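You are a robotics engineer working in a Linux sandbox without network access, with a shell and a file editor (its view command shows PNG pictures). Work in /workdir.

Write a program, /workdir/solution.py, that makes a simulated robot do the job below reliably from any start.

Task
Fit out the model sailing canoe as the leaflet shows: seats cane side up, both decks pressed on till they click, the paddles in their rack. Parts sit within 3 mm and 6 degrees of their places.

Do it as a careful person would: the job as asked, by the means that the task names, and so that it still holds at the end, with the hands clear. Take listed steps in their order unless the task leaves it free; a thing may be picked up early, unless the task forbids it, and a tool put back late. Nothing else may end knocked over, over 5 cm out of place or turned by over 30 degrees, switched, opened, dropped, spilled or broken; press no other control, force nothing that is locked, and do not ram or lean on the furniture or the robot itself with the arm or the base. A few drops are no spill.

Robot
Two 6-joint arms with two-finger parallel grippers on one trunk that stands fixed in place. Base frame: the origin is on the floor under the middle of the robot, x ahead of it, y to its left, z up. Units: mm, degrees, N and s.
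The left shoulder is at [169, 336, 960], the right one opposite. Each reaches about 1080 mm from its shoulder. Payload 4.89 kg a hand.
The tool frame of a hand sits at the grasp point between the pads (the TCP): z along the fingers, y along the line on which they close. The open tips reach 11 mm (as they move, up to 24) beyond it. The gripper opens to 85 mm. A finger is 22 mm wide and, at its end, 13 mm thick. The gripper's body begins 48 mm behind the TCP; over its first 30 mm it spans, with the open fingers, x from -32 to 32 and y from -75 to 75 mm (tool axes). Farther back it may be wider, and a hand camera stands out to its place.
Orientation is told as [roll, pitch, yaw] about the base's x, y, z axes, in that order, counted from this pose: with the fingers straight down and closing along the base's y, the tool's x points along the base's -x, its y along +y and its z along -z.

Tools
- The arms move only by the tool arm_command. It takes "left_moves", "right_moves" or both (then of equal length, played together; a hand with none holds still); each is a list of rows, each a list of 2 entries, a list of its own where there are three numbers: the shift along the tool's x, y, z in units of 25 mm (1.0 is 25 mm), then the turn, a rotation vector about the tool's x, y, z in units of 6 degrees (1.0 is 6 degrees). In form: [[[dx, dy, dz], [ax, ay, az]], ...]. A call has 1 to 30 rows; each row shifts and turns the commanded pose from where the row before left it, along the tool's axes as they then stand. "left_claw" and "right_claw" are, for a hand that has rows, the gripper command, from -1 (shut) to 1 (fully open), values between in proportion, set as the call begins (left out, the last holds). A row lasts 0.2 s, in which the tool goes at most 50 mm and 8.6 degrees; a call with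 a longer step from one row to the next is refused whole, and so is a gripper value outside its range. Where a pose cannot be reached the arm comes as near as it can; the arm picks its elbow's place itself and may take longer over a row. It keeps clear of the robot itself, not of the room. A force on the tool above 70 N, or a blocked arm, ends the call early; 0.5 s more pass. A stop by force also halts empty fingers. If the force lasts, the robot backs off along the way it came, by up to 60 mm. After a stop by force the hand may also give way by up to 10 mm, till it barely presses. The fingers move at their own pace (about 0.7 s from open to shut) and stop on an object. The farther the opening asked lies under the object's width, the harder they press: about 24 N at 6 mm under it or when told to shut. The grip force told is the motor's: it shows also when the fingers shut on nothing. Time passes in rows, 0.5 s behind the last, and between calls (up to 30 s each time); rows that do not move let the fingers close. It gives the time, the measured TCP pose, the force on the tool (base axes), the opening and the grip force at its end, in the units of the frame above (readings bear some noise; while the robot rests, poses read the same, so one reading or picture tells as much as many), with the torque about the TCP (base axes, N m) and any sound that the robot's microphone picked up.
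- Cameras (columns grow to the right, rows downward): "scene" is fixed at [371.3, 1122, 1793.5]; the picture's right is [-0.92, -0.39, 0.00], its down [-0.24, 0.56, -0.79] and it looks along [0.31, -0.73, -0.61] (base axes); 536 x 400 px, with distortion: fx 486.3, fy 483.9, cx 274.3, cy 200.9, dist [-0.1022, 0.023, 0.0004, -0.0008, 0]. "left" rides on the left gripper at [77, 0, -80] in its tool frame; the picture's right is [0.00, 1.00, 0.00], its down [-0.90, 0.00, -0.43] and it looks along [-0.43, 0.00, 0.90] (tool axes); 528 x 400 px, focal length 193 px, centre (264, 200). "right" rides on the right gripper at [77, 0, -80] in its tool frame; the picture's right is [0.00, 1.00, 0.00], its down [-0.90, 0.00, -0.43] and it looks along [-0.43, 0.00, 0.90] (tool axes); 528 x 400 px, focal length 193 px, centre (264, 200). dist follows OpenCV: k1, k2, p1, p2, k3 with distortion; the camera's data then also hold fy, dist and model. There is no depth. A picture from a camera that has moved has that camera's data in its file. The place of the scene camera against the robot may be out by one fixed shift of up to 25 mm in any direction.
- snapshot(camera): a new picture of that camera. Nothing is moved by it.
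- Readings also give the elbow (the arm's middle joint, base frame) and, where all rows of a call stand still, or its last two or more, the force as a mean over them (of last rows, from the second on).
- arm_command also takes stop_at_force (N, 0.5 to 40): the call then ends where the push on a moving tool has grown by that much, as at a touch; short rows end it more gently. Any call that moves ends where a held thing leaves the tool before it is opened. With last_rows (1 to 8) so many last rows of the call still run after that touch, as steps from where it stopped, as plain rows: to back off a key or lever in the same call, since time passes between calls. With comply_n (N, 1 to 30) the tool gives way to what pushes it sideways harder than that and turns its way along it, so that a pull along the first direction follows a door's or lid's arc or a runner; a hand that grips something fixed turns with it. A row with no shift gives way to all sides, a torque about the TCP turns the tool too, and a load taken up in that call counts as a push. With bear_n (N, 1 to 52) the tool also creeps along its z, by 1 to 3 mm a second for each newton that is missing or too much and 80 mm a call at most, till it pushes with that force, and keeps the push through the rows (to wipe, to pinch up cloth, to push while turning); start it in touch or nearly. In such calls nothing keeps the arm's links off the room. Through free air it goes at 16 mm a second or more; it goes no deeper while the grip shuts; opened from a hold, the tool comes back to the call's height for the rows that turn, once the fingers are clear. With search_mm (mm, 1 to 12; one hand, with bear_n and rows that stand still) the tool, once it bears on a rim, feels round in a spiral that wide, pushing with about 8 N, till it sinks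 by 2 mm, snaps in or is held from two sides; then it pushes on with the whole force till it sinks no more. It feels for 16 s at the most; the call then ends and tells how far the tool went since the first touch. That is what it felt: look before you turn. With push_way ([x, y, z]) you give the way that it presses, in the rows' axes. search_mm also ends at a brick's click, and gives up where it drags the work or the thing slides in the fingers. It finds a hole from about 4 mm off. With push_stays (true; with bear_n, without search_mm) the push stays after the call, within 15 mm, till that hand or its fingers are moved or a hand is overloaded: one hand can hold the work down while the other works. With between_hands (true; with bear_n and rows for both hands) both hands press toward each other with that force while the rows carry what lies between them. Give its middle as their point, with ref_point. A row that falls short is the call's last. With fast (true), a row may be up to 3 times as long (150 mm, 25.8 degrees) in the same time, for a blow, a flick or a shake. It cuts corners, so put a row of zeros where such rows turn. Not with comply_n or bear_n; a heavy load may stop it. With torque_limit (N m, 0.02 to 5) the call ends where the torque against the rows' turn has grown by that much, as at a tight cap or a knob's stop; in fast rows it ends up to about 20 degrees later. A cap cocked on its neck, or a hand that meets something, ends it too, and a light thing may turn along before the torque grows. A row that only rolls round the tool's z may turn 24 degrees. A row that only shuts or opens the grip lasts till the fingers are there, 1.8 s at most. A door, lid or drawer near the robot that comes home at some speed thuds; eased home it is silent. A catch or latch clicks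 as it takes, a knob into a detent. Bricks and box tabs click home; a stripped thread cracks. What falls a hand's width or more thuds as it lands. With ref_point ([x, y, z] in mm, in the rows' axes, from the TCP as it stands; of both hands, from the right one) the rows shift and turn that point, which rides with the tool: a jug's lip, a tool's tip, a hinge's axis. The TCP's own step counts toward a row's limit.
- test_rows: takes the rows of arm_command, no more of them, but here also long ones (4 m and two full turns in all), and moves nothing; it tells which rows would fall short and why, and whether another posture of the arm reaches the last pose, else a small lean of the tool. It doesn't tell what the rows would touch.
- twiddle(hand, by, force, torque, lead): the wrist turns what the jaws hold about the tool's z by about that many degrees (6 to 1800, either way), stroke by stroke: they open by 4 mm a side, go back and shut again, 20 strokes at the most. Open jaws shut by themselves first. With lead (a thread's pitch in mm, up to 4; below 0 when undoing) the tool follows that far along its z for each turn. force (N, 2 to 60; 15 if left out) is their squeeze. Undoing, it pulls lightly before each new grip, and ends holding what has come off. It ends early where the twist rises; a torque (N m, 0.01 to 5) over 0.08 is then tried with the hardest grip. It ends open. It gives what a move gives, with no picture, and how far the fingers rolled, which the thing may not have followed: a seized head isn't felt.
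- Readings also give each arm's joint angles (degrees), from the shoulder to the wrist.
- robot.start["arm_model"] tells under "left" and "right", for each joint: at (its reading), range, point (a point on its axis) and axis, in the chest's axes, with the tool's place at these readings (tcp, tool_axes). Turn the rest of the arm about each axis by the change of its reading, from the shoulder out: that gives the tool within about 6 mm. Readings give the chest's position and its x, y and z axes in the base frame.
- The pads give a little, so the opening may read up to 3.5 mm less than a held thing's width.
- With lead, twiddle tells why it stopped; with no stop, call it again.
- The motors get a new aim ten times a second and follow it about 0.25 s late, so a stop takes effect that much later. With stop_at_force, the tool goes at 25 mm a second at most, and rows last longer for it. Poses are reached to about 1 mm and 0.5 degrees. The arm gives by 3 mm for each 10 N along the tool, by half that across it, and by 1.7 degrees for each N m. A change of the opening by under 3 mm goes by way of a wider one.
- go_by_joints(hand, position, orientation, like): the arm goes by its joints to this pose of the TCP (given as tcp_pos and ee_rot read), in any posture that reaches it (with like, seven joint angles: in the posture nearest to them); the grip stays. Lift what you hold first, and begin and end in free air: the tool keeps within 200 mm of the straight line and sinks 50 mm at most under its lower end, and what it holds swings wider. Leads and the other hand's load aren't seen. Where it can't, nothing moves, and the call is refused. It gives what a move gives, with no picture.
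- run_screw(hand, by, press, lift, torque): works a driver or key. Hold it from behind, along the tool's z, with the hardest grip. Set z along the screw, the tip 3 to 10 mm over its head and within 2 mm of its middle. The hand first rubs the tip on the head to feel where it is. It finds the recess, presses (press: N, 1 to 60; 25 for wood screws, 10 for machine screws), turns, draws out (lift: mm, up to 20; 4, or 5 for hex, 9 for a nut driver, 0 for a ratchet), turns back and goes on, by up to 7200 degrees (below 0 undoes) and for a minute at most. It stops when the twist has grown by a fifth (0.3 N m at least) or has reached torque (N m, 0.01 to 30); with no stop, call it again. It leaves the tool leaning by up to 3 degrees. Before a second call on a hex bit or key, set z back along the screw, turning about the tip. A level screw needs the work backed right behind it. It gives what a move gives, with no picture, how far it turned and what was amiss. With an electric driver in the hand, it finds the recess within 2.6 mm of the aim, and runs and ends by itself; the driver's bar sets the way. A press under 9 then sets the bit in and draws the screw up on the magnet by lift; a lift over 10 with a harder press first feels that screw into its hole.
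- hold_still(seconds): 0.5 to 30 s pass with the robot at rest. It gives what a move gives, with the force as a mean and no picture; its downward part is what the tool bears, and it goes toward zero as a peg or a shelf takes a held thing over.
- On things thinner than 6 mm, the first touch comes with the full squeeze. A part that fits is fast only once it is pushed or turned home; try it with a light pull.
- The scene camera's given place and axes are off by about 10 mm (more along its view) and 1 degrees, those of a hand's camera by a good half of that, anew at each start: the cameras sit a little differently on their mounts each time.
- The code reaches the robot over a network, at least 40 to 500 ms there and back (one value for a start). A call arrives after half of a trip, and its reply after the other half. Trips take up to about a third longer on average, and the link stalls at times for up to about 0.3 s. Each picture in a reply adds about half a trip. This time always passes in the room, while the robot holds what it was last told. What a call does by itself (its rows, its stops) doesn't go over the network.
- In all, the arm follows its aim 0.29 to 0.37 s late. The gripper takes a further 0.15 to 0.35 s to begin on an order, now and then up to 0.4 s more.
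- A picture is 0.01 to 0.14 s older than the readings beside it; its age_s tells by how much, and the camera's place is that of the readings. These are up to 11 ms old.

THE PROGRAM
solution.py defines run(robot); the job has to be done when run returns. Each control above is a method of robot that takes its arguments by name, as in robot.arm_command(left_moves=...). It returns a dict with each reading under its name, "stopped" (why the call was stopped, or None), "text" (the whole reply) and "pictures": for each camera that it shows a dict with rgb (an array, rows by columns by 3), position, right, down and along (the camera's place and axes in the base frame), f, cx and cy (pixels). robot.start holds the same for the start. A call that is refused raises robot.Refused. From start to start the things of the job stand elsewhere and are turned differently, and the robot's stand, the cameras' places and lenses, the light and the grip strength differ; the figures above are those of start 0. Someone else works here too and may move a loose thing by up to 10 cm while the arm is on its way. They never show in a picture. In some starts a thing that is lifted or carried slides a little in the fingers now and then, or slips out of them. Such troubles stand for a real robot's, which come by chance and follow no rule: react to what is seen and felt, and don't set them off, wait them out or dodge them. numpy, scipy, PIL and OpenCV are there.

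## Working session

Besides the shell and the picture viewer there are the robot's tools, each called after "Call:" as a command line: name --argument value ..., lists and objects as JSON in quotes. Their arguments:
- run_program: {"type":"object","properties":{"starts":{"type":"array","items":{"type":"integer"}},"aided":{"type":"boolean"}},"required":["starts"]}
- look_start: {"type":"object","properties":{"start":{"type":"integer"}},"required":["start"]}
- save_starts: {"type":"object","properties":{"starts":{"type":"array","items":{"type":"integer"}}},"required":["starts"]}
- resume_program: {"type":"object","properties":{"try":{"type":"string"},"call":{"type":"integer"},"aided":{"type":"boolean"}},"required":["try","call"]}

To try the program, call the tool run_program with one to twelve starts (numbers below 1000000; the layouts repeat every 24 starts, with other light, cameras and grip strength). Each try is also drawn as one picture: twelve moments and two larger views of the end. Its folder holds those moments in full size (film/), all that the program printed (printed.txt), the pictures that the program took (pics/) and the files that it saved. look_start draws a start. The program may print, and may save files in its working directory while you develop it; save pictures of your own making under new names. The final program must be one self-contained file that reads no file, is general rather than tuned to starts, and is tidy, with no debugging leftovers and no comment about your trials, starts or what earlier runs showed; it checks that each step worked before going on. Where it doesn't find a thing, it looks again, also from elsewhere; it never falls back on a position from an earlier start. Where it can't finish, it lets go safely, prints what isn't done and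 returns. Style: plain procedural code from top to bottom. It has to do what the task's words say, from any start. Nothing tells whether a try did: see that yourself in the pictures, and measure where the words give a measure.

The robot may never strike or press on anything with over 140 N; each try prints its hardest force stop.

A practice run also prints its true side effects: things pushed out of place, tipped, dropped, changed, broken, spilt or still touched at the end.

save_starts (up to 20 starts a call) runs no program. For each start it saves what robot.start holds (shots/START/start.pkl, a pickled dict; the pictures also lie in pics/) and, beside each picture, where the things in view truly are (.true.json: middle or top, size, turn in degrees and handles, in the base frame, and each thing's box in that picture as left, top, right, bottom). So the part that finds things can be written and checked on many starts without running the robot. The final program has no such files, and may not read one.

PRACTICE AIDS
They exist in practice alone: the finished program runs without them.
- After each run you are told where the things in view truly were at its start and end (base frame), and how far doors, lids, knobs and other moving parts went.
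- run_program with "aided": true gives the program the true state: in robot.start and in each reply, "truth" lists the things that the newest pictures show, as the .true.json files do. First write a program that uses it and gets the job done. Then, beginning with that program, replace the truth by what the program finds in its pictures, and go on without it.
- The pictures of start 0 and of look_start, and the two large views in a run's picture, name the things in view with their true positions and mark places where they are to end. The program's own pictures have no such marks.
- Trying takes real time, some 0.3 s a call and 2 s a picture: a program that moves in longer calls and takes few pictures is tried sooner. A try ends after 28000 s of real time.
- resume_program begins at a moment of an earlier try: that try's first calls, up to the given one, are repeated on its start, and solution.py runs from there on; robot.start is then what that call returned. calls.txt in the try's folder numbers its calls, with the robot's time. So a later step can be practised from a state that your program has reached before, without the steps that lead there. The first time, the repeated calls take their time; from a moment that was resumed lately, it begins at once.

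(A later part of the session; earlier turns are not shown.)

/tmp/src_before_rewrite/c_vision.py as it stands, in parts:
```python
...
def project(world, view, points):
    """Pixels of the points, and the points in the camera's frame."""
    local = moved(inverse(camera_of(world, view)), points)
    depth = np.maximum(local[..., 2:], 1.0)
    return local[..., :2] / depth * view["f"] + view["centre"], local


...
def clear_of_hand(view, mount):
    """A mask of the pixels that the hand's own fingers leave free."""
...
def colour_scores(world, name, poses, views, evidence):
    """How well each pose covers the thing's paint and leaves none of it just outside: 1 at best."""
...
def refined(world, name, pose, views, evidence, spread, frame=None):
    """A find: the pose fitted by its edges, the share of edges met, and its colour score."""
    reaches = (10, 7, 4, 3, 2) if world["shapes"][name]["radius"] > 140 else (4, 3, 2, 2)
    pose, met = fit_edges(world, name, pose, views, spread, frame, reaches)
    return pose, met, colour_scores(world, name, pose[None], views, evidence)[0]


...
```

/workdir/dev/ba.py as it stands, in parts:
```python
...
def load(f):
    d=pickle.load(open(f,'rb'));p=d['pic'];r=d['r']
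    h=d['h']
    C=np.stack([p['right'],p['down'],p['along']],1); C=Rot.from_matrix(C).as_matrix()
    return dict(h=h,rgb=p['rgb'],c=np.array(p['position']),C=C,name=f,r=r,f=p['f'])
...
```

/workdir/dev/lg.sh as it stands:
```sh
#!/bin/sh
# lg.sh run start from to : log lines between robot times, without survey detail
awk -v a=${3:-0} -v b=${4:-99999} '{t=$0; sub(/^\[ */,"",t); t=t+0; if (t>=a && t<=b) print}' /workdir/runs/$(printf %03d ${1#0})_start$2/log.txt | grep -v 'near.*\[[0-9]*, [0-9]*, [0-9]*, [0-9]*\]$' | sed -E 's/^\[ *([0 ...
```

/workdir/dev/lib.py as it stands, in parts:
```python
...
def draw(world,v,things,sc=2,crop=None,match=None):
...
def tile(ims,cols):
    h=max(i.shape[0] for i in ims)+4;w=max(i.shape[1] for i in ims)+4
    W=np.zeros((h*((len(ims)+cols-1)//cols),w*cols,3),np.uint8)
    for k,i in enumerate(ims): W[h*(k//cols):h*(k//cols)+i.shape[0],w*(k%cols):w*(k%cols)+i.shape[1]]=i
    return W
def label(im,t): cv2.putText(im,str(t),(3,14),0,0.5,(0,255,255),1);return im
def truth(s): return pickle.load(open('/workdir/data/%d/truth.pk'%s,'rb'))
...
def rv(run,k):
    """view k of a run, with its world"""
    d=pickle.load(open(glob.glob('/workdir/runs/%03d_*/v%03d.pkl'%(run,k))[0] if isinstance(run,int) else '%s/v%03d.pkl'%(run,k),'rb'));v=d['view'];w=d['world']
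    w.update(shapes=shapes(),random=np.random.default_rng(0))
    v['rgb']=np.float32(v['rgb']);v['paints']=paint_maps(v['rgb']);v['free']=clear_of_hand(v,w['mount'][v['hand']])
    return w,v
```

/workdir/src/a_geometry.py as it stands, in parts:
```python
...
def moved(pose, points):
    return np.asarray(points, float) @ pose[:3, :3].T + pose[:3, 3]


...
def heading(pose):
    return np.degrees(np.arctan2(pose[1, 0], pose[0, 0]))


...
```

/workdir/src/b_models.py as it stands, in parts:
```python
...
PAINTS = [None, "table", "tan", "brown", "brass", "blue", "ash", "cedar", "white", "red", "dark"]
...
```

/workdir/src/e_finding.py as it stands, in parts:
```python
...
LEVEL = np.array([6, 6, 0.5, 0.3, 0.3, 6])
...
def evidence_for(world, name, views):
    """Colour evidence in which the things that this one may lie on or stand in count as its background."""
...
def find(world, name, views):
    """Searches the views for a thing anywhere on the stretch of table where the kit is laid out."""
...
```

```bash
cd /workdir/dev && export OMP_NUM_THREADS=1 OPENBLAS_NUM_THREADS=1 && python3 - <<'E'
from lib import *
d='/workdir/runs/020_start36'
ims=[]
for k in (61,62,63):
    w,v=rv(d,k);ims.append(label(draw(w,v,{n:w['poses'][n] for n in ('mast thwart','rest','leaflet')},1),k))
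for n in ('rest','leaflet','mast thwart'): print(n,w['poses'][n][:3,3],heading(w['poses'][n]))
PP=pickle.load(open('poses.pkl','rb'))[12]
for n in ('rest','leaflet','mast thwart'): print(n,PP[n][:3,3],heading(PP[n]))
print(truth(12)['canoe leaflet'])
f=sorted(glob.glob(d+'/film/*'));print(f)
ims.append(cv2.imread(f[-3])[:400,:528])
cv2.imwrite('/tmp/a.png',tile(ims,2))
E
```

```text
rest [1100.45   41.39  741.21] 93.55859153261824
leaflet [1154.8     4.29  746.29] 2.6757058876298507
mast thwart [940.42 332.52 744.16] 10.110251762369623
rest [947.   176.97 742.38] -74.74028278962275
leaflet [1154.03    3.86  740.77] 2.7509712349552236
mast thwart [941.06 331.55 744.41] -168.4936348347519
{'name': 'canoe leaflet', 'centre': [1155.0, 5.0, 873.0], 'size': [420.0, 193.0, 265.0], 'yaw': -87.0, 'tilt': 0, 'foot_top_z': [740.0, 1005.0]}
['/workdir/runs/020_start36/film/00_0s.png', '/workdir/runs/020_start36/film/01_26s.png', '/workdir/runs/020_start36/film/02_63s.png', '/workdir/runs/020_start36/film/03_144s.png', '/workdir/runs/020_start36/film/04_186s.png', '/workdir/runs/020_start36/film/05_233s.png', '/workdir/runs/020_start36/film/06_290s.png', '/workdir/runs/020_start36/film/07_369s.png', '/workdir/runs/020_start36/film/08_469s.png', '/workdir/runs/020_start36/film/09_665s.png', '/workdir/runs/020_start36/film/10_843s.png', '/workdir/runs/020_start36/film/11_1044s.png']
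```

View /tmp/a.png

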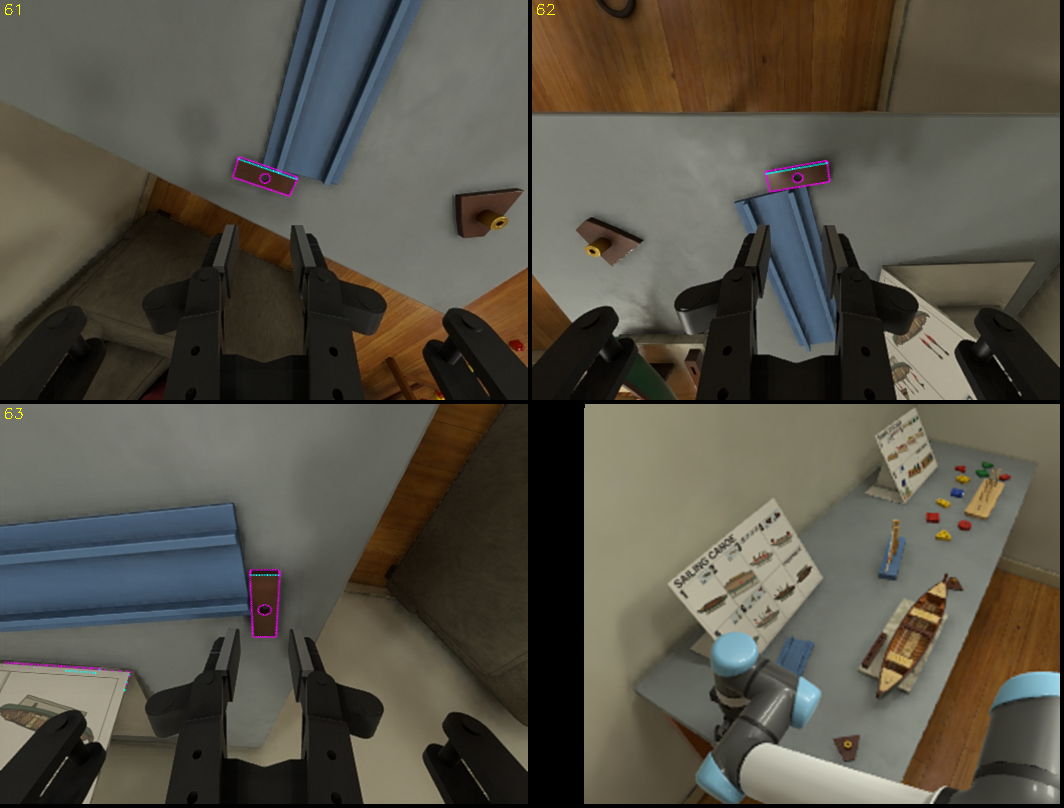

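```bash
cd /workdir && grep -h "near rest\|near leaflet\|near block" runs/020_start36/log.txt | cut -c1-130 | head -12; for s in 28 33 37; do grep -h "near rest\|near leaflet\|near block" runs/020_start$s/log.txt | cut -c1-130 | head -4; done
cd dev && export OMP_NUM_THREADS=1 OPENBLAS_NUM_THREADS=1 && python3 - <<'E'
from lib import *
d='/workdir/runs/020_start36'
w,_=rv(d,16);V=[]
for k in range(8):
    v=rv(d,k)[1];v['free']=clear_of_hand(v,w['mount'][v['hand']]);V.append(v)
PP=pickle.load(open('poses.pkl','rb'))[12]
w['poses']={n:w['poses'][n] for n in ('hull','leaflet')}
e=evidence_for(w,'rest',V)
print(colour_scores(w,'rest',PP['rest'][None],V,e),refined(w,'rest',PP['rest'],V,e,LEVEL)[1:])
for i in range(4):
    r=find(w,'rest',V);print(r[0][:3,3],heading(r[0]),r[1:])
ims=[np.uint8(v['rgb'])[...,::-1]//2+np.uint8(v['paints'][PAINTS.index('blue')]//2)[...,None]*np.uint8([0,0,1]) for v in V[:4]]
cv2.imwrite('/tmp/a.png',tile(ims,2))
E
```

```text
[  81   96 p16] near leaflet [1154.8    4.3  746.3] hd 3 tilt 0 moved 0.1/0.1 met 0.90 col 0.89 [0, 1, 2, 3]
[  81  113 p16] near rest [1100.3   40.9  741.2] hd 93 tilt 1 moved 73.4/0.8 met 0.89 col 0.45 [0, 1, 2, 3]
[  81  118 p16] near block [ 913.3 -417.   739.5] hd 105 tilt 1 moved 0.1/0.1 met 0.77 col 0.59 [0, 1, 2, 3]
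[  81  166 p16] near rest [1100.5   41.4  741.2] hd 94 tilt 1 moved 0.5/0.1 met 0.89 col 0.44 [0, 1, 2, 3]
[ 447  525 p72] near rest [1098.6   71.9  740.9] hd 93 tilt 1 moved 30.6/1.1 met 0.87 col 0.47 [64, 65, 66, 67]
[ 447  527 p72] near block [ 913.4 -417.   739.5] hd -75 tilt 1 moved 0.1/0.1 met 0.79 col 0.82 [64, 65, 66, 67]
[ 447  528 p72] near leaflet [1154.8    4.2  746.3] hd 3 tilt 0 moved 0.1/0.1 met 0.90 col 0.88 [64, 65, 66, 67]
[ 447  538 p72] near rest [1098.6   71.2  741. ] hd 93 tilt 1 moved 0.8/0.0 met 0.88 col 0.51 [64, 65, 66, 67]
[ 534  614 p84] near rest [1098.6   70.9  741. ] hd 93 tilt 1 moved 0.3/0.1 met 0.90 col 0.43 [76, 77, 78, 79]
[ 534  615 p84] near block [ 913.4 -417.   739.4] hd -75 tilt 1 moved 0.1/0.1 met 0.80 col 0.83 [76, 77, 78, 79]
[ 534  616 p84] near leaflet [1154.8    4.3  746.3] hd 3 tilt 0 moved 0.1/0.0 met 0.89 col 0.87 [76, 77, 78, 79]
[ 534  622 p84] near rest [1098.6   70.8  741. ] hd 93 tilt 1 moved 0.1/0.0 met 0.90 col 0.42 [76, 77, 78, 79]
[  79   96 p16] near leaflet [1121.    52.7  746.7] hd -4 tilt 0 moved 0.2/0.0 met 0.89 col 0.90 [0, 1, 2, 3]
[  79  109 p16] near rest [920.1 317.7 740.3] hd -78 tilt 0 moved 0.0/0.1 met 0.74 col 0.62 [0, 1, 2, 3]
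[  79  115 p16] near block [ 936.3 -305.   740.3] hd -96 tilt 1 moved 0.0/0.0 met 0.74 col 0.68 [0, 1, 2, 3]
[  79  163 p16] near rest [920.1 317.7 740.3] hd -78 tilt 0 moved 0.0/0.1 met 0.82 col 0.86 [0, 1, 2, 3]
[  77   98 p16] near leaflet [1068.2  224.1  746. ] hd -0 tilt 0 moved 0.6/0.3 met 0.88 col 0.86 [0, 1, 2, 3]
[  77  111 p16] near rest [875.  339.6 740.4] hd -81 tilt 0 moved 0.0/0.0 met 0.72 col 0.56 [0, 1, 2, 3]
[  77  115 p16] near block [ 870.4 -184.1  740.5] hd 96 tilt 0 moved 0.1/0.0 met 0.69 col 0.63 [0, 1, 2, 3]
[  77  161 p16] near rest [875.  339.6 740.4] hd -81 tilt 0 moved 0.0/0.0 met 0.80 col 0.86 [0, 1, 2, 3]
[  77   93 p16] near leaflet [1123.6  -23.6  746.2] hd 8 tilt 0 moved 0.4/0.1 met 0.90 col 0.91 [0, 1, 2, 3]
[  77  105 p16] near rest [921.9 276.  740.2] hd -89 tilt 0 moved 0.1/0.1 met 0.72 col 0.62 [0, 1, 2, 3]
[  77  110 p16] near block [ 870.3 -351.9  740.6] hd 76 tilt 0 moved 0.1/0.0 met 0.75 col 0.69 [0, 1, 2, 3]
[  77  162 p16] near rest [922.1 276.1 740. ] hd 91 tilt 1 moved 0.3/180.0 met 0.77 col 0.88 [0, 1, 2, 3]
[0.57] (np.float64(0.7144210034897143), np.float64(0.5421693961513849))
[947.47 177.49 740.35] -74.78169569431807 (np.float64(0.7131198110660654), np.float64(0.5442091938345519))
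[947.42 177.48 740.34] -74.79791245184214 (np.float64(0.7118309038154752), np.float64(0.54660240718712))
[947.39 177.48 740.34] -74.78549301630483 (np.float64(0.7113957632718044), np.float64(0.5464619749232904))
[947.52 177.5  740.31] -74.80326673526524 (np.float64(0.7132094522960009), np.float64(0.5388692136594803))
```

View /tmp/a.png

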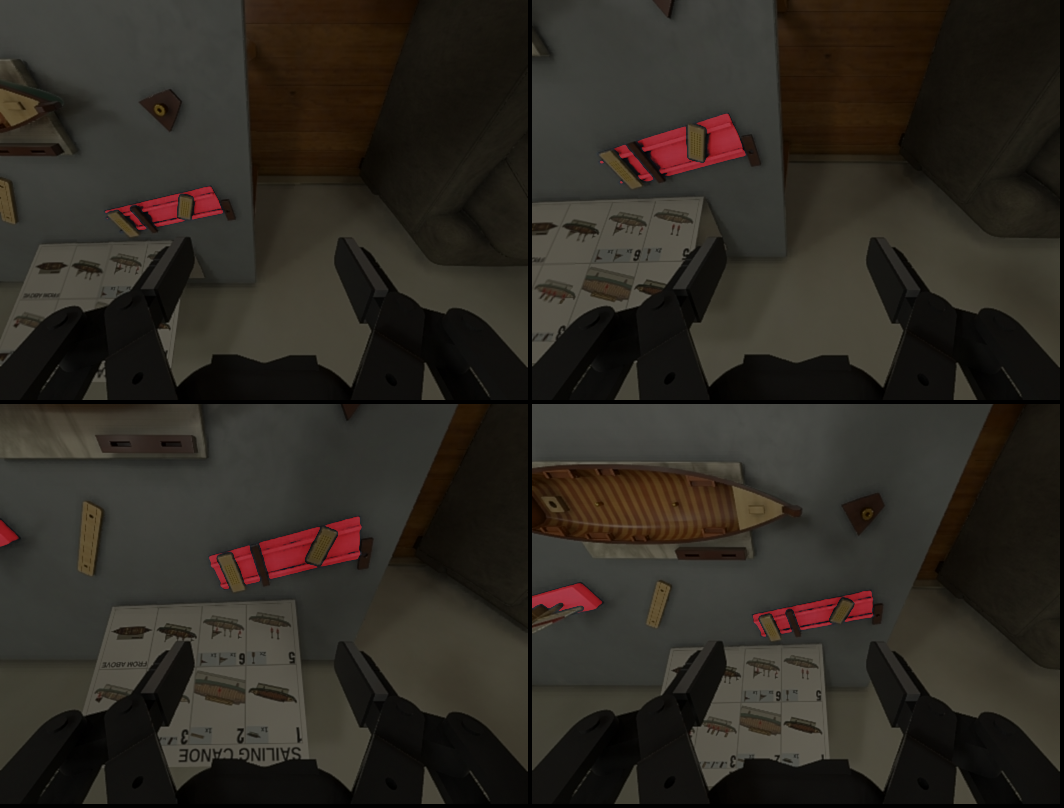

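```bash
cd /workdir/dev && export OMP_NUM_THREADS=1 OPENBLAS_NUM_THREADS=1 && W=150 ./lg.sh 20 33 756 795 | cut -c1-150; cat > v1.py <<'E'
# v1.py run start k... : crops round the held part, with its believed pose
from lib import *
d='/workdir/runs/%03d_start%s'%(int(sys.argv[1]),sys.argv[2]);ims=[];R=int(os.environ.get('R',110));S=int(os.environ.get('S',3));n=os.environ.get('N')
for k in map(int,sys.argv[3:]):
    w,v=rv(d,k);n=n or w['held']['name'];T=w['poses'][n]
    if w['held'] and os.path.exists(d+'/v%03d.pkl'%(k+1)):
        H=pickle.load(open(d+'/v%03d.pkl'%(k+1),'rb'))['world']['held']
        if H: T=v['tool']@H['pose']
    c=project(w,v,moved(T,w['shapes'][n]['middle']))[0]
    ims.append(label(draw(w,v,{n:T},S,(R,*c)),k))
cv2.imwrite('/tmp/a.png',tile(ims,int(os.environ.get('C',3))))
E
N=pennant S=4 R=90 python3 v1.py 20 33 121 122 123 124 125 126
```

```text
756 p121] near pennant [ 879.1 -268.1 745.8] hd -84 tilt 3 moved 1.1/0.6 met 0.89 col 0.62 [119, 120]
756 p121] plan pennant ('right', 'cost 0.9 w 6 open 18', ([ 879.7, -271. , 834.2, -7.8, 4.7, -114.1]), 'to', ([696.9, 234.8, 913.3, 10.4, -6. , 60.1])
770 p124] grip share 0.79/360 change [-1. -0.3 0.3 0.3 -0.6 -0.1] met 0.75 col 0.31
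770 p124] take pennant gap 6.0
780 p125] grip share 0.75/423 change [ 0. -0.7 -0.5 0. 0. 0. ] met 0.70 col -0.04
780 p125] aim [ 0.5 0.1 0.1 0. 0. -0. ]
782 p126] grip share 0.84/432 change [-0.1 0. 0.2 0. -0.1 0. ] met 0.76 col -0.04
782 p126] aim [ 0.5 -0. 0.1 0. 0. -0. ]
794 p126] bear 3 off [-0.2 -0.1 3.3 0. 0.2 -0.2] F [-0.11, -0.03, 2.89]
794 p127] ** not home share 0.68/399 SLID [ 0. 0. 0.1 1.8 -1. -0. ]
```

View /tmp/a.png

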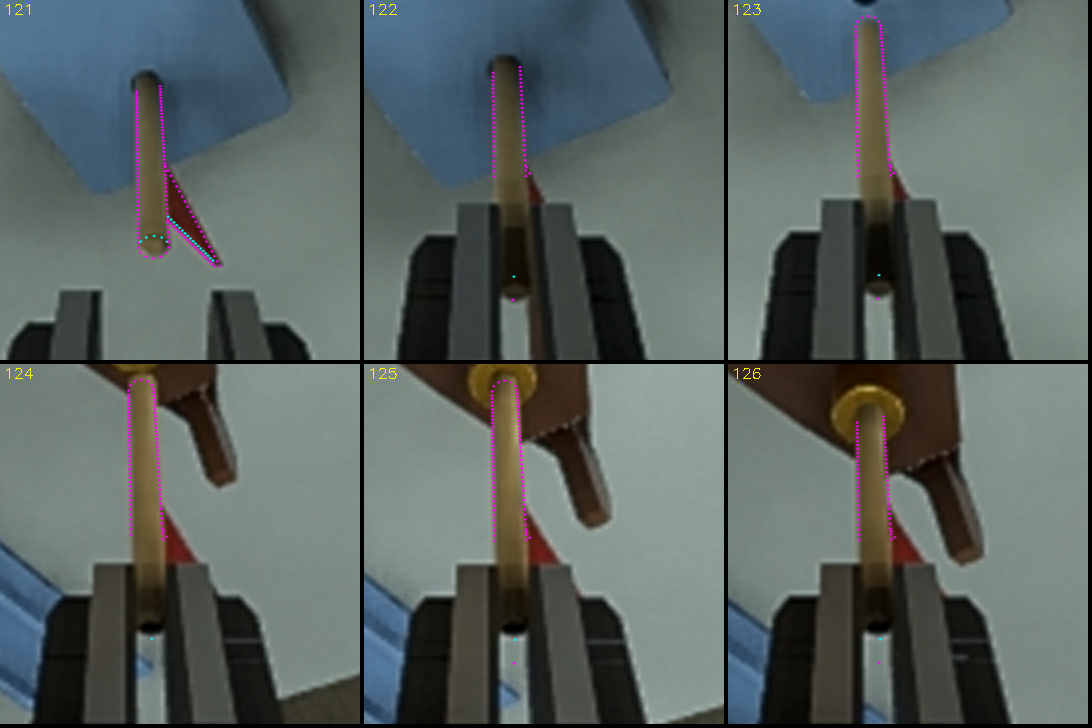

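```bash
cd /workdir && ls && wc -l src/*.py && cat src/a_geometry.py src/b_models.py
```

```text
__pycache__
build.sh
data
dev
pics
runs
shots
show_truth.py
solution.py
src
start0
tab.py
  191 src/a_geometry.py
  160 src/b_models.py
  289 src/c_vision.py
  261 src/d_arms.py
  313 src/e_finding.py
  148 src/f_planning.py
  304 src/g_job.py
 1666 total
"""Fits out the model sailing canoe, in the order of its leaflet.

Every thing on the table has a small model made of convex solids. The hand cameras find each
model by its colours and then fit its edges; a planner picks grips and paths that the arms can
reach and that touch nothing. Lengths are in mm, angles in degrees, poses are 4 x 4 matrices.
"""
import functools
import itertools
import re

import cv2
import numpy as np
from scipy.spatial import ConvexHull, cKDTree
from scipy.spatial.transform import Rotation


# ---------------------------------------------------------------- poses

def shift(x=0.0, y=0.0, z=0.0):
    pose = np.eye(4)
    pose[:3, 3] = x, y, z
    return pose


def spin(vector):
    pose = np.eye(4)
    pose[:3, :3] = Rotation.from_rotvec(np.radians(vector)).as_matrix()
    return pose


def turn(axis, degrees):
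    return spin(np.eye(3)["xyz".index(axis)] * degrees)


def inverse(pose):
    return np.linalg.inv(pose)


def moved(pose, points):
    return np.asarray(points, float) @ pose[:3, :3].T + pose[:3, 3]


def rotation_vector(matrix):
    return Rotation.from_matrix(matrix[:3, :3]).as_rotvec(degrees=True)


def nudged(pose, step):
    """The pose shifted by step[:3] and turned about its own origin by step[3:], in base axes."""
    result = spin(step[3:]) @ pose
    result[:3, 3] = pose[:3, 3] + step[:3]
    return result


def difference(pose, other):
    """The step that takes other to pose."""
    return np.r_[pose[:3, 3] - other[:3, 3], rotation_vector(pose[:3, :3] @ other[:3, :3].T)]


def apart(pose, other):
    """Distance and angle between two poses."""
    step = difference(pose, other)
    return np.linalg.norm(step[:3]), np.linalg.norm(step[3:])


def heading(pose):
    return np.degrees(np.arctan2(pose[1, 0], pose[0, 0]))


def unit(vectors):
    return vectors / np.maximum(np.linalg.norm(vectors, axis=-1, keepdims=True), 1e-9)


# ---------------------------------------------------------------- models

def box(xs, ys, zs):
    return np.array(list(itertools.product(xs, ys, zs)), float)


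def prism(outline, zs):
    return np.array([(x, y, z) for x, y in outline for z in zs], float)


def circle(x, y, radius, sides=16):
    angles = (np.arange(sides) + 0.5) * 2 * np.pi / sides
    return np.c_[x + radius * np.cos(angles), y + radius * np.sin(angles)]


def rectangle(x0, x1, y0, y1):
    return np.array([(x0, y0), (x1, y0), (x1, y1), (x0, y1)], float)


def spaced(start, end, step):
    count = max(1, int(round(np.linalg.norm(end - start) / step)))
    return start + (np.arange(count)[:, None] + 0.5) / count * (end - start)


def thinned(points, cell):
    return points[np.unique((points / cell).round(), axis=0, return_index=True)[1]]


def line(points, z, paint, closed=True, rim=False):
    """Edges of a level patch whose paint lies left of the points; a rim counts only as an outline."""
    points = np.c_[points, np.full(len(points), z)]
    ends = np.roll(points, -1, 0) if closed else points[1:]
    up = np.array([0.0, 0.0, 1.0])
    return [(a, b, up, unit(np.cross(b - a, up)) if rim else up, paint, "round" if rim else "patch")
            for a, b in zip(points, ends)]


def model(solids, lines=(), rough=(), step=3.0, bevel=0.0, sunk=-np.inf):
    """Samples faces and edges of convex solids, given as (corners, paint).

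    Rough solids give no edges; faces below the height sunk mostly stand in a hole and give no colour.
    """
    planes, faces, edges, frame = [], [], list(lines), []
    for number, (corners, paint) in enumerate([*solids, *rough]):
        hull = ConvexHull(corners)
        planes.append(np.unique(hull.equations.round(6), axis=0))
        for index, triangle in enumerate(hull.simplices):
            a, b, c = corners[triangle]
            normal = hull.equations[index, :3]
            area = np.linalg.norm(np.cross(b - a, c - a)) / 2
            count = int(np.ceil(area / step ** 2))
            mix = (0.3 + np.outer(np.arange(count), [0.754878, 0.569840])) % 1
            mix = np.where(mix.sum(1, keepdims=True) > 1, 1 - mix, mix)
            faces += [(*point, *normal, area / count, PAINTS.index(paint)) for point in a + mix @ [b - a, c - a]]
            for side, neighbour in enumerate(hull.neighbors[index]):
                other = hull.equations[neighbour, :3]
                if neighbour > index and normal @ other < 0.9999:
                    start, end = corners[np.delete(triangle, side)]
                    if np.cross(end - start, normal) @ other < 0:
                        start, end = end, start
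                    frame += [start, end, *spaced(start, end, step)]
                    if number < len(solids):
                        edges.append((start, end, normal, other, paint, "sharp" if normal @ other < 0.7 else "round"))
    samples = np.array([(*point, *unit(end - start), *left, *right, PAINTS.index(paint), EDGE_KINDS.index(kind), number)
                        for number, (start, end, left, right, paint, kind) in enumerate(edges)
                        for point in spaced(start, end, 0.7 * step)]).reshape(-1, 15)
    faces, frame, pieces = np.array(faces), np.array(frame), [corners for corners, _ in [*solids, *rough]]
    shape = {"planes": np.vstack(planes), "firsts": np.cumsum([0] + [len(p) for p in planes[:-1]]),
             "corners": np.vstack(pieces), "bevel": bevel,
             "solids": np.split(np.arange(sum(map(len, pieces))), np.cumsum([len(p) for p in pieces[:-1]]))}
    faces = faces[depth_in(shape, faces[:, :3] + 0.2 * faces[:, 3:6]) < 0]
    over, left, right = (depth_in(shape, samples[:, :3] + 0.3 * (a * samples[:, 6:9] + b * samples[:, 9:12])) > 0.1
                         for a, b in ((1, 1), (1, -1), (-1, 1)))
    drawn = samples[:, 14] < len(lines)
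    shape["edges"] = samples[drawn | ~(over | left | right) | over & (left != right)]
    shape["faces"] = faces[(faces[:, 7] > 0) & (faces[:, 2] > sunk)]
    cloud = np.vstack([frame, faces[:, :3]])
    shape["cloud"], shape["coarse cloud"] = thinned(cloud, 0.6 * step), thinned(cloud, 5.0)
    shape["middle"] = (cloud.min(0) + cloud.max(0)) / 2
    shape["radius"] = np.linalg.norm(cloud - shape["middle"], axis=1).max()
    pick_samples(shape)
    return shape


def pick_samples(shape, count=110):
    """A few faces, evenly by area, and a few edges: enough to score a pose by colour."""
    area = np.cumsum(shape["faces"][:, 6])
    shape["few faces"] = shape["faces"][np.searchsorted(area, (np.arange(count) + 0.5) / count * area[-1])]
    edges = shape["edges"][shape["edges"][:, 13] < 2]
    edges = edges[~hidden_by(shape, np.eye(4), np.array([0, 0, -9000.0]), halo_of(edges))]
    shape["few edges"] = edges[np.linspace(0, len(edges) - 1, count).astype(int)]


def halo_of(edges):
    """Points a little outside the edges."""
    return edges[:, :3] + 3.5 * unit(edges[:, 6:9] + edges[:, 9:12])


def depth_in(shape, points):
    """How deep each point lies in the shape; negative outside it."""
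    heights = points @ shape["planes"][:, :3].T + shape["planes"][:, 3]
    return -np.maximum.reduceat(heights, shape["firsts"], axis=1).min(1)


def hidden_by(shape, pose, eye, points):
    """Which points the shape hides from the eye."""
    back = inverse(pose)
    points, eye = moved(back, points), moved(back, eye)
    near = np.linalg.norm(np.cross(unit(points - eye), shape["middle"] - eye), axis=1) < shape["radius"]
    normals, offsets = shape["planes"][:, :3], shape["planes"][:, 3] + 0.25
    at_point, at_eye = points[near] @ normals.T + offsets, normals @ eye + offsets
    crossing = at_point / np.where(np.abs(at_point - at_eye) < 1e-9, 1e-9, at_point - at_eye)
    enter = np.where(at_point > 0, np.where(at_eye > 0, 2.0, crossing), 0.0)
    leave = np.where((at_eye > 0) & (at_point <= 0), crossing, 1.0)
    hidden = np.zeros(len(points), bool)
    hidden[near] = (np.maximum.reduceat(enter, shape["firsts"], axis=1)
                    < np.minimum.reduceat(leave, shape["firsts"], axis=1)).any(1)
    return hidden


# ---------------------------------------------------------------- the kit

PAINTS = [None, "table", "tan", "brown", "brass", "blue", "ash", "cedar", "white", "red", "dark"]
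EDGE_KINDS = ["sharp", "round", "patch"]
TABLE_HEIGHT = 740.0
WORK_AREA = np.array([(560, -800), (1250, 700)])
GUNWALE = 74.0


def beam(y):
    """Half the hull's width at the gunwale, y from its middle."""
    return 46.0 * (1 - (np.abs(y) / 228.2) ** 2.4)


def hull_model():
    """Origin on the table under the hull's middle; x points to the rack, y to the stern."""
    rough, lines = [], []
    section = [(0.0, 39.5), (0.5, 39.5), (0.78, 43.0), (0.94, 54.0), (1.0, 70.0)]
    for side, y0 in itertools.product((-1, 1), range(-150, 150, 50)):
        for (f0, z0), (f1, z1) in zip(section, section[1:]):
            rough.append((np.array([(side * (f * (beam(y) - 2.3) + out * f), y, z - out * (1.01 - f))
                                    for y in (y0, y0 + 50) for f, z in ((f0, z0), (f1, z1)) for out in (0, 3.5)]), "cedar"))
        rough.append((prism([(side * (beam(y) + out), y) for y in (y0, y0 + 50) for out in (-2.2, 2)], (70, GUNWALE)), "brown"))
    for end in (-1, 1):
        ys = end * np.linspace(150, 209, 6)
        rough.append((prism([(side * (beam(y) - 2.4), y) for y in ys for side in (-1, 1)], (72, GUNWALE)), "tan"))
        rough.append((prism([(side * (beam(y) + 2), y) for y in ys for side in (-1, 1)], (48, GUNWALE - 0.1)), "brown"))
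        rough.append((box((-4.5, 4.5), (end * 167, end * 187), (GUNWALE, 78.5)), "tan"))
        rough.append((np.array([(x, end * y, z) for x in (-4, 4) for y, z in ((210, 50), (210, 76), (228, 98), (237, 95), (228, 60))]), "brown"))
        rough.append((prism(circle(0, end * 55, 2.2, 6), (39.5, 50)), "brass"))
        plate = [(-end * (beam(y) - 2.4), y) for y in ys[::-1]] + [(end * (beam(y) - 2.4), y) for y in ys]
        lines += line(np.array(plate), GUNWALE, "tan", closed=False)
        ys = end * np.linspace(-210, 210, 29)
        lines += line(np.c_[end * (beam(ys) + 2), ys], GUNWALE, "brown", closed=False, rim=True)
    for y in (48, 112):
        lines += line(rectangle(79.5, 84.5, y - 12.5, y + 12.5), 35.5, "dark")
    lines += line(circle(0, -118, 5.0, 8)[::-1], 49.2, "tan")
    for xs, ys, zs, paint in (((-9.8, 9.8), (-127.8, -108.2), (39.5, 49.2), "tan"),
                              ((-47.7, 96.7), (-149.6, 149.6), (0, 17.0), "white")):
        rough.append((box(xs, ys, zs), paint))
        lines += line(rectangle(*xs, *ys), zs[1], paint, rim=True)
    shape = model([(box((73.3, 90.7), (20.4, 139.6), (17.0, 35.5)), "brown")], lines, rough, step=4.0)
    faces = shape["faces"][shape["faces"][:, 5] > 0.5]
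    shape["faces"] = faces[~hidden_by(shape, np.eye(4), np.array([0, 0, 900.0]), faces[:, :3])]
    pick_samples(shape, 250)
    pockets = [(box((side * x, side * beam(y)), (y - half, y + half), (60, GUNWALE)), "cedar") for side in (-1, 1)
               for x, y, half in ((26, 112, 16.5), (38, 0, 10.5), (34.5, -58, 16.5), (24.5, -118, 13.5))]
    shape["cloud"] = np.vstack([shape["cloud"], model(pockets, step=4.0)["cloud"]])
    return shape


def plank_model(length, width, thickness, paint, bevel, holes=(), radius=0.0):
    """Origin in the middle; x runs along it."""
    solid = box((-length / 2, length / 2), (-width / 2, width / 2), (-thickness / 2, thickness / 2))
    lines = [edge for x in holes for edge in line(circle(x, 0, radius, 8)[::-1], thickness / 2, paint)]
    return model([(solid, paint)], lines, step=2.5, bevel=bevel)


def deck_model(knob):
    """Origin under the knob; x points to the narrow end."""
    outline = [(y - 177, side * (beam(y) + 2)) for y in (151, 179, 207) for side in (-1, 1)]
    return model([(prism(outline, (0.2, 7.9)), "brown"), (prism(circle(0, 0, knob), (7.9, 24)), "brass")],
                 step=2.5, bevel=1.3)


def paddle_model():
    """Origin at the blade's end; the blade is wide along x."""
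    blade = np.vstack([box((-12, 12), (-2, 2), (0, 42)), box((-3, 3), (-2, 2), (64, 64))])
    handle = np.vstack([box((-x, x), (-y, y), (125.5 - z, 125.5 + z)) for x, y, z in ((9, 2.5, 4), (7.5, 4, 4), (7.5, 2.5, 5.5))])
    return model([(blade, "ash"), (prism(circle(0, 0, 3, 12), (64, 120)), "ash"), (handle, "ash")], step=2.5, bevel=0.5, sunk=30)


def mast_model():
    """Origin at the foot; the sail points along x."""
    boom = prism(circle(-69, 0, 2.5, 8), (4, 104)) @ turn("y", 90)[:3, :3].T
    sail = np.array([(x, y, z) for x, z in ((4, 72), (102, 72), (4, 167)) for y in (-0.4, 0.4)])
    return model([(prism(circle(0, 0, 4, 12), (0, 190)), "tan"), (boom, "tan")], rough=[(sail, None)], step=3.0, sunk=40)


def pennant_model():
    """Origin at the foot; the flag points along x."""
    flag = np.array([(x, y, z) for x, z in ((3, 41), (34, 51), (3, 61)) for y in (-0.4, 0.4)])
    return model([(prism(circle(0, 0, 3, 12), (0, 75)), "tan"), (flag, "red")], step=2.0, sunk=16)


def rest_model():
    rails = [(box((-140, 140), (y - 3, y + 3), (6, 16)), "blue") for y in (-24, 24)]
    return model([(box((-140, 140), (-40, 40), (1, 6)), "blue"), *rails], step=4.0)


def block_model():
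    return model([(box((-110, 110), (-30, 30), (0, 22)), "blue")], step=4.0)


def leaflet_model():
    """A tent card; its printed side faces -x."""
    front, whole = (np.array([(x, y, z) for x, z in section for y in (-210, 210)]) for section in
                    (((-96, 0), (57, 265), (58, 263), (-94, 0)), ((-93, 0), (58, 262), (96, 0))))
    shape = model([(front, "white")], rough=[(whole, None)], step=10.0)
    shape["faces"] = shape["faces"][shape["faces"][:, 3] < 0]
    pick_samples(shape)
    return shape


def gripper_boxes(gap):
    """Middles and half sizes of the boxes that make up a hand, in its tool frame."""
    tip, inner = finger_tip(gap), gap / 2
    outer = min(inner + 44, 76)
    sided = [(11, inner, inner + 7, tip - 37.5, tip), (11, inner, inner + 13.5, tip - 37.5, tip - 6),
             (19.5, inner, inner + 14, tip - 60, tip - 38), (13.5, inner, inner + 22, tip - 60, tip - 37),
             (13.5, inner, inner + 32, tip - 60, tip - 44), (15, inner, outer, tip - 80, tip - 54),
             (19.5, 20, max(outer, 68), -95, tip - 72)]
    spans = [(-x, x, *sorted((side * y0, side * y1)), z0, z1) for x, y0, y1, z0, z1 in sided for side in (-1, 1)]
    spans += [(-32, 32, -40, 40, -103, -48), (-56, -32, -19, 19, -120, -83), (38, 99, -15, 15, -120, -83),
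              (-40, 40, -40, 40, -200, -103)]
    spans = np.array(spans, float).reshape(-1, 3, 2)
    return spans.mean(2), (spans[..., 1] - spans[..., 0]) / 2


def finger_tip(gap):
    """How far the finger tips reach beyond the TCP."""
    return float(np.interp(gap, [0, 14, 25, 34, 42, 64, 85], [24.2, 24.2, 23.8, 23.1, 22.1, 17.8, 10.6]))


def build_shapes():
    paddle = paddle_model()
    return {"hull": hull_model(), "rest": rest_model(), "block": block_model(), "leaflet": leaflet_model(),
            "floor board": plank_model(149.6, 25.7, 9, "tan", 0.6, (-55, 55), 3.15),
            "short seat": plank_model(62.7, 25.9, 8, "tan", 1.3), "long seat": plank_model(79, 25.9, 8, "tan", 1.3),
            "yoke": plank_model(85.7, 14, 8, "brown", 1.5), "mast thwart": plank_model(61, 20, 8, "brown", 1.2, (0,), 5.2),
            "bow deck": deck_model(7.5), "stern deck": deck_model(8.0),
            "fore paddle": paddle, "aft paddle": paddle, "mast": mast_model(), "pennant": pennant_model()}


# How the tall parts stand in their block.
IN_BLOCK = {"mast": shift(-45, 0, 6) @ turn("z", 180) @ turn("y", 3.6),
            "fore paddle": shift(0, 0, 6) @ turn("z", 90) @ turn("x", -2),
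            "aft paddle": shift(41, 0, 6) @ turn("z", 90) @ turn("x", -2),
            "pennant": shift(85.5, 0, 6) @ turn("y", 2.3)}


# Each part in the leaflet's order: its pose in the hull, and how far it sinks in.
PLACES = {"floor board": (shift(0, 0, 44) @ turn("z", 90), 10.5),
          "short seat": (shift(0, 112, 73), 5.0),
          "yoke": (shift(0, 0, 73), 5.0),
          "long seat": (shift(0, -58, 73), 5.0),
          "mast thwart": (shift(0, -118, 73), 5.0),
          "bow deck": (shift(0, -177, GUNWALE) @ turn("z", -90), 4.5),
          "stern deck": (shift(0, 177, GUNWALE) @ turn("z", 90), 4.5),
          "aft paddle": (shift(82, 112, 20.5) @ turn("z", 90), 15.0),
          "fore paddle": (shift(82, 48, 20.5) @ turn("z", 90), 15.0),
          "mast": (shift(0, -118, 40) @ turn("z", 90), 37.0),
          "pennant": (shift(0, 177, 84) @ turn("z", 90), 14.0)}
# How far a pole leans toward its cloth when it stands in its place, and which later part holds an earlier one in.
LEANS = {"mast": 2.4, "pennant": 1.5}
HELD_IN_BY = {"floor board": "yoke", "mast thwart": "mast", "stern deck": "pennant"}
PLANKS = ["floor board", "long seat", "short seat", "yoke", "mast thwart"]
DECKS = ["bow deck", "stern deck"]
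PADDLES = ["fore paddle", "aft paddle"]
```

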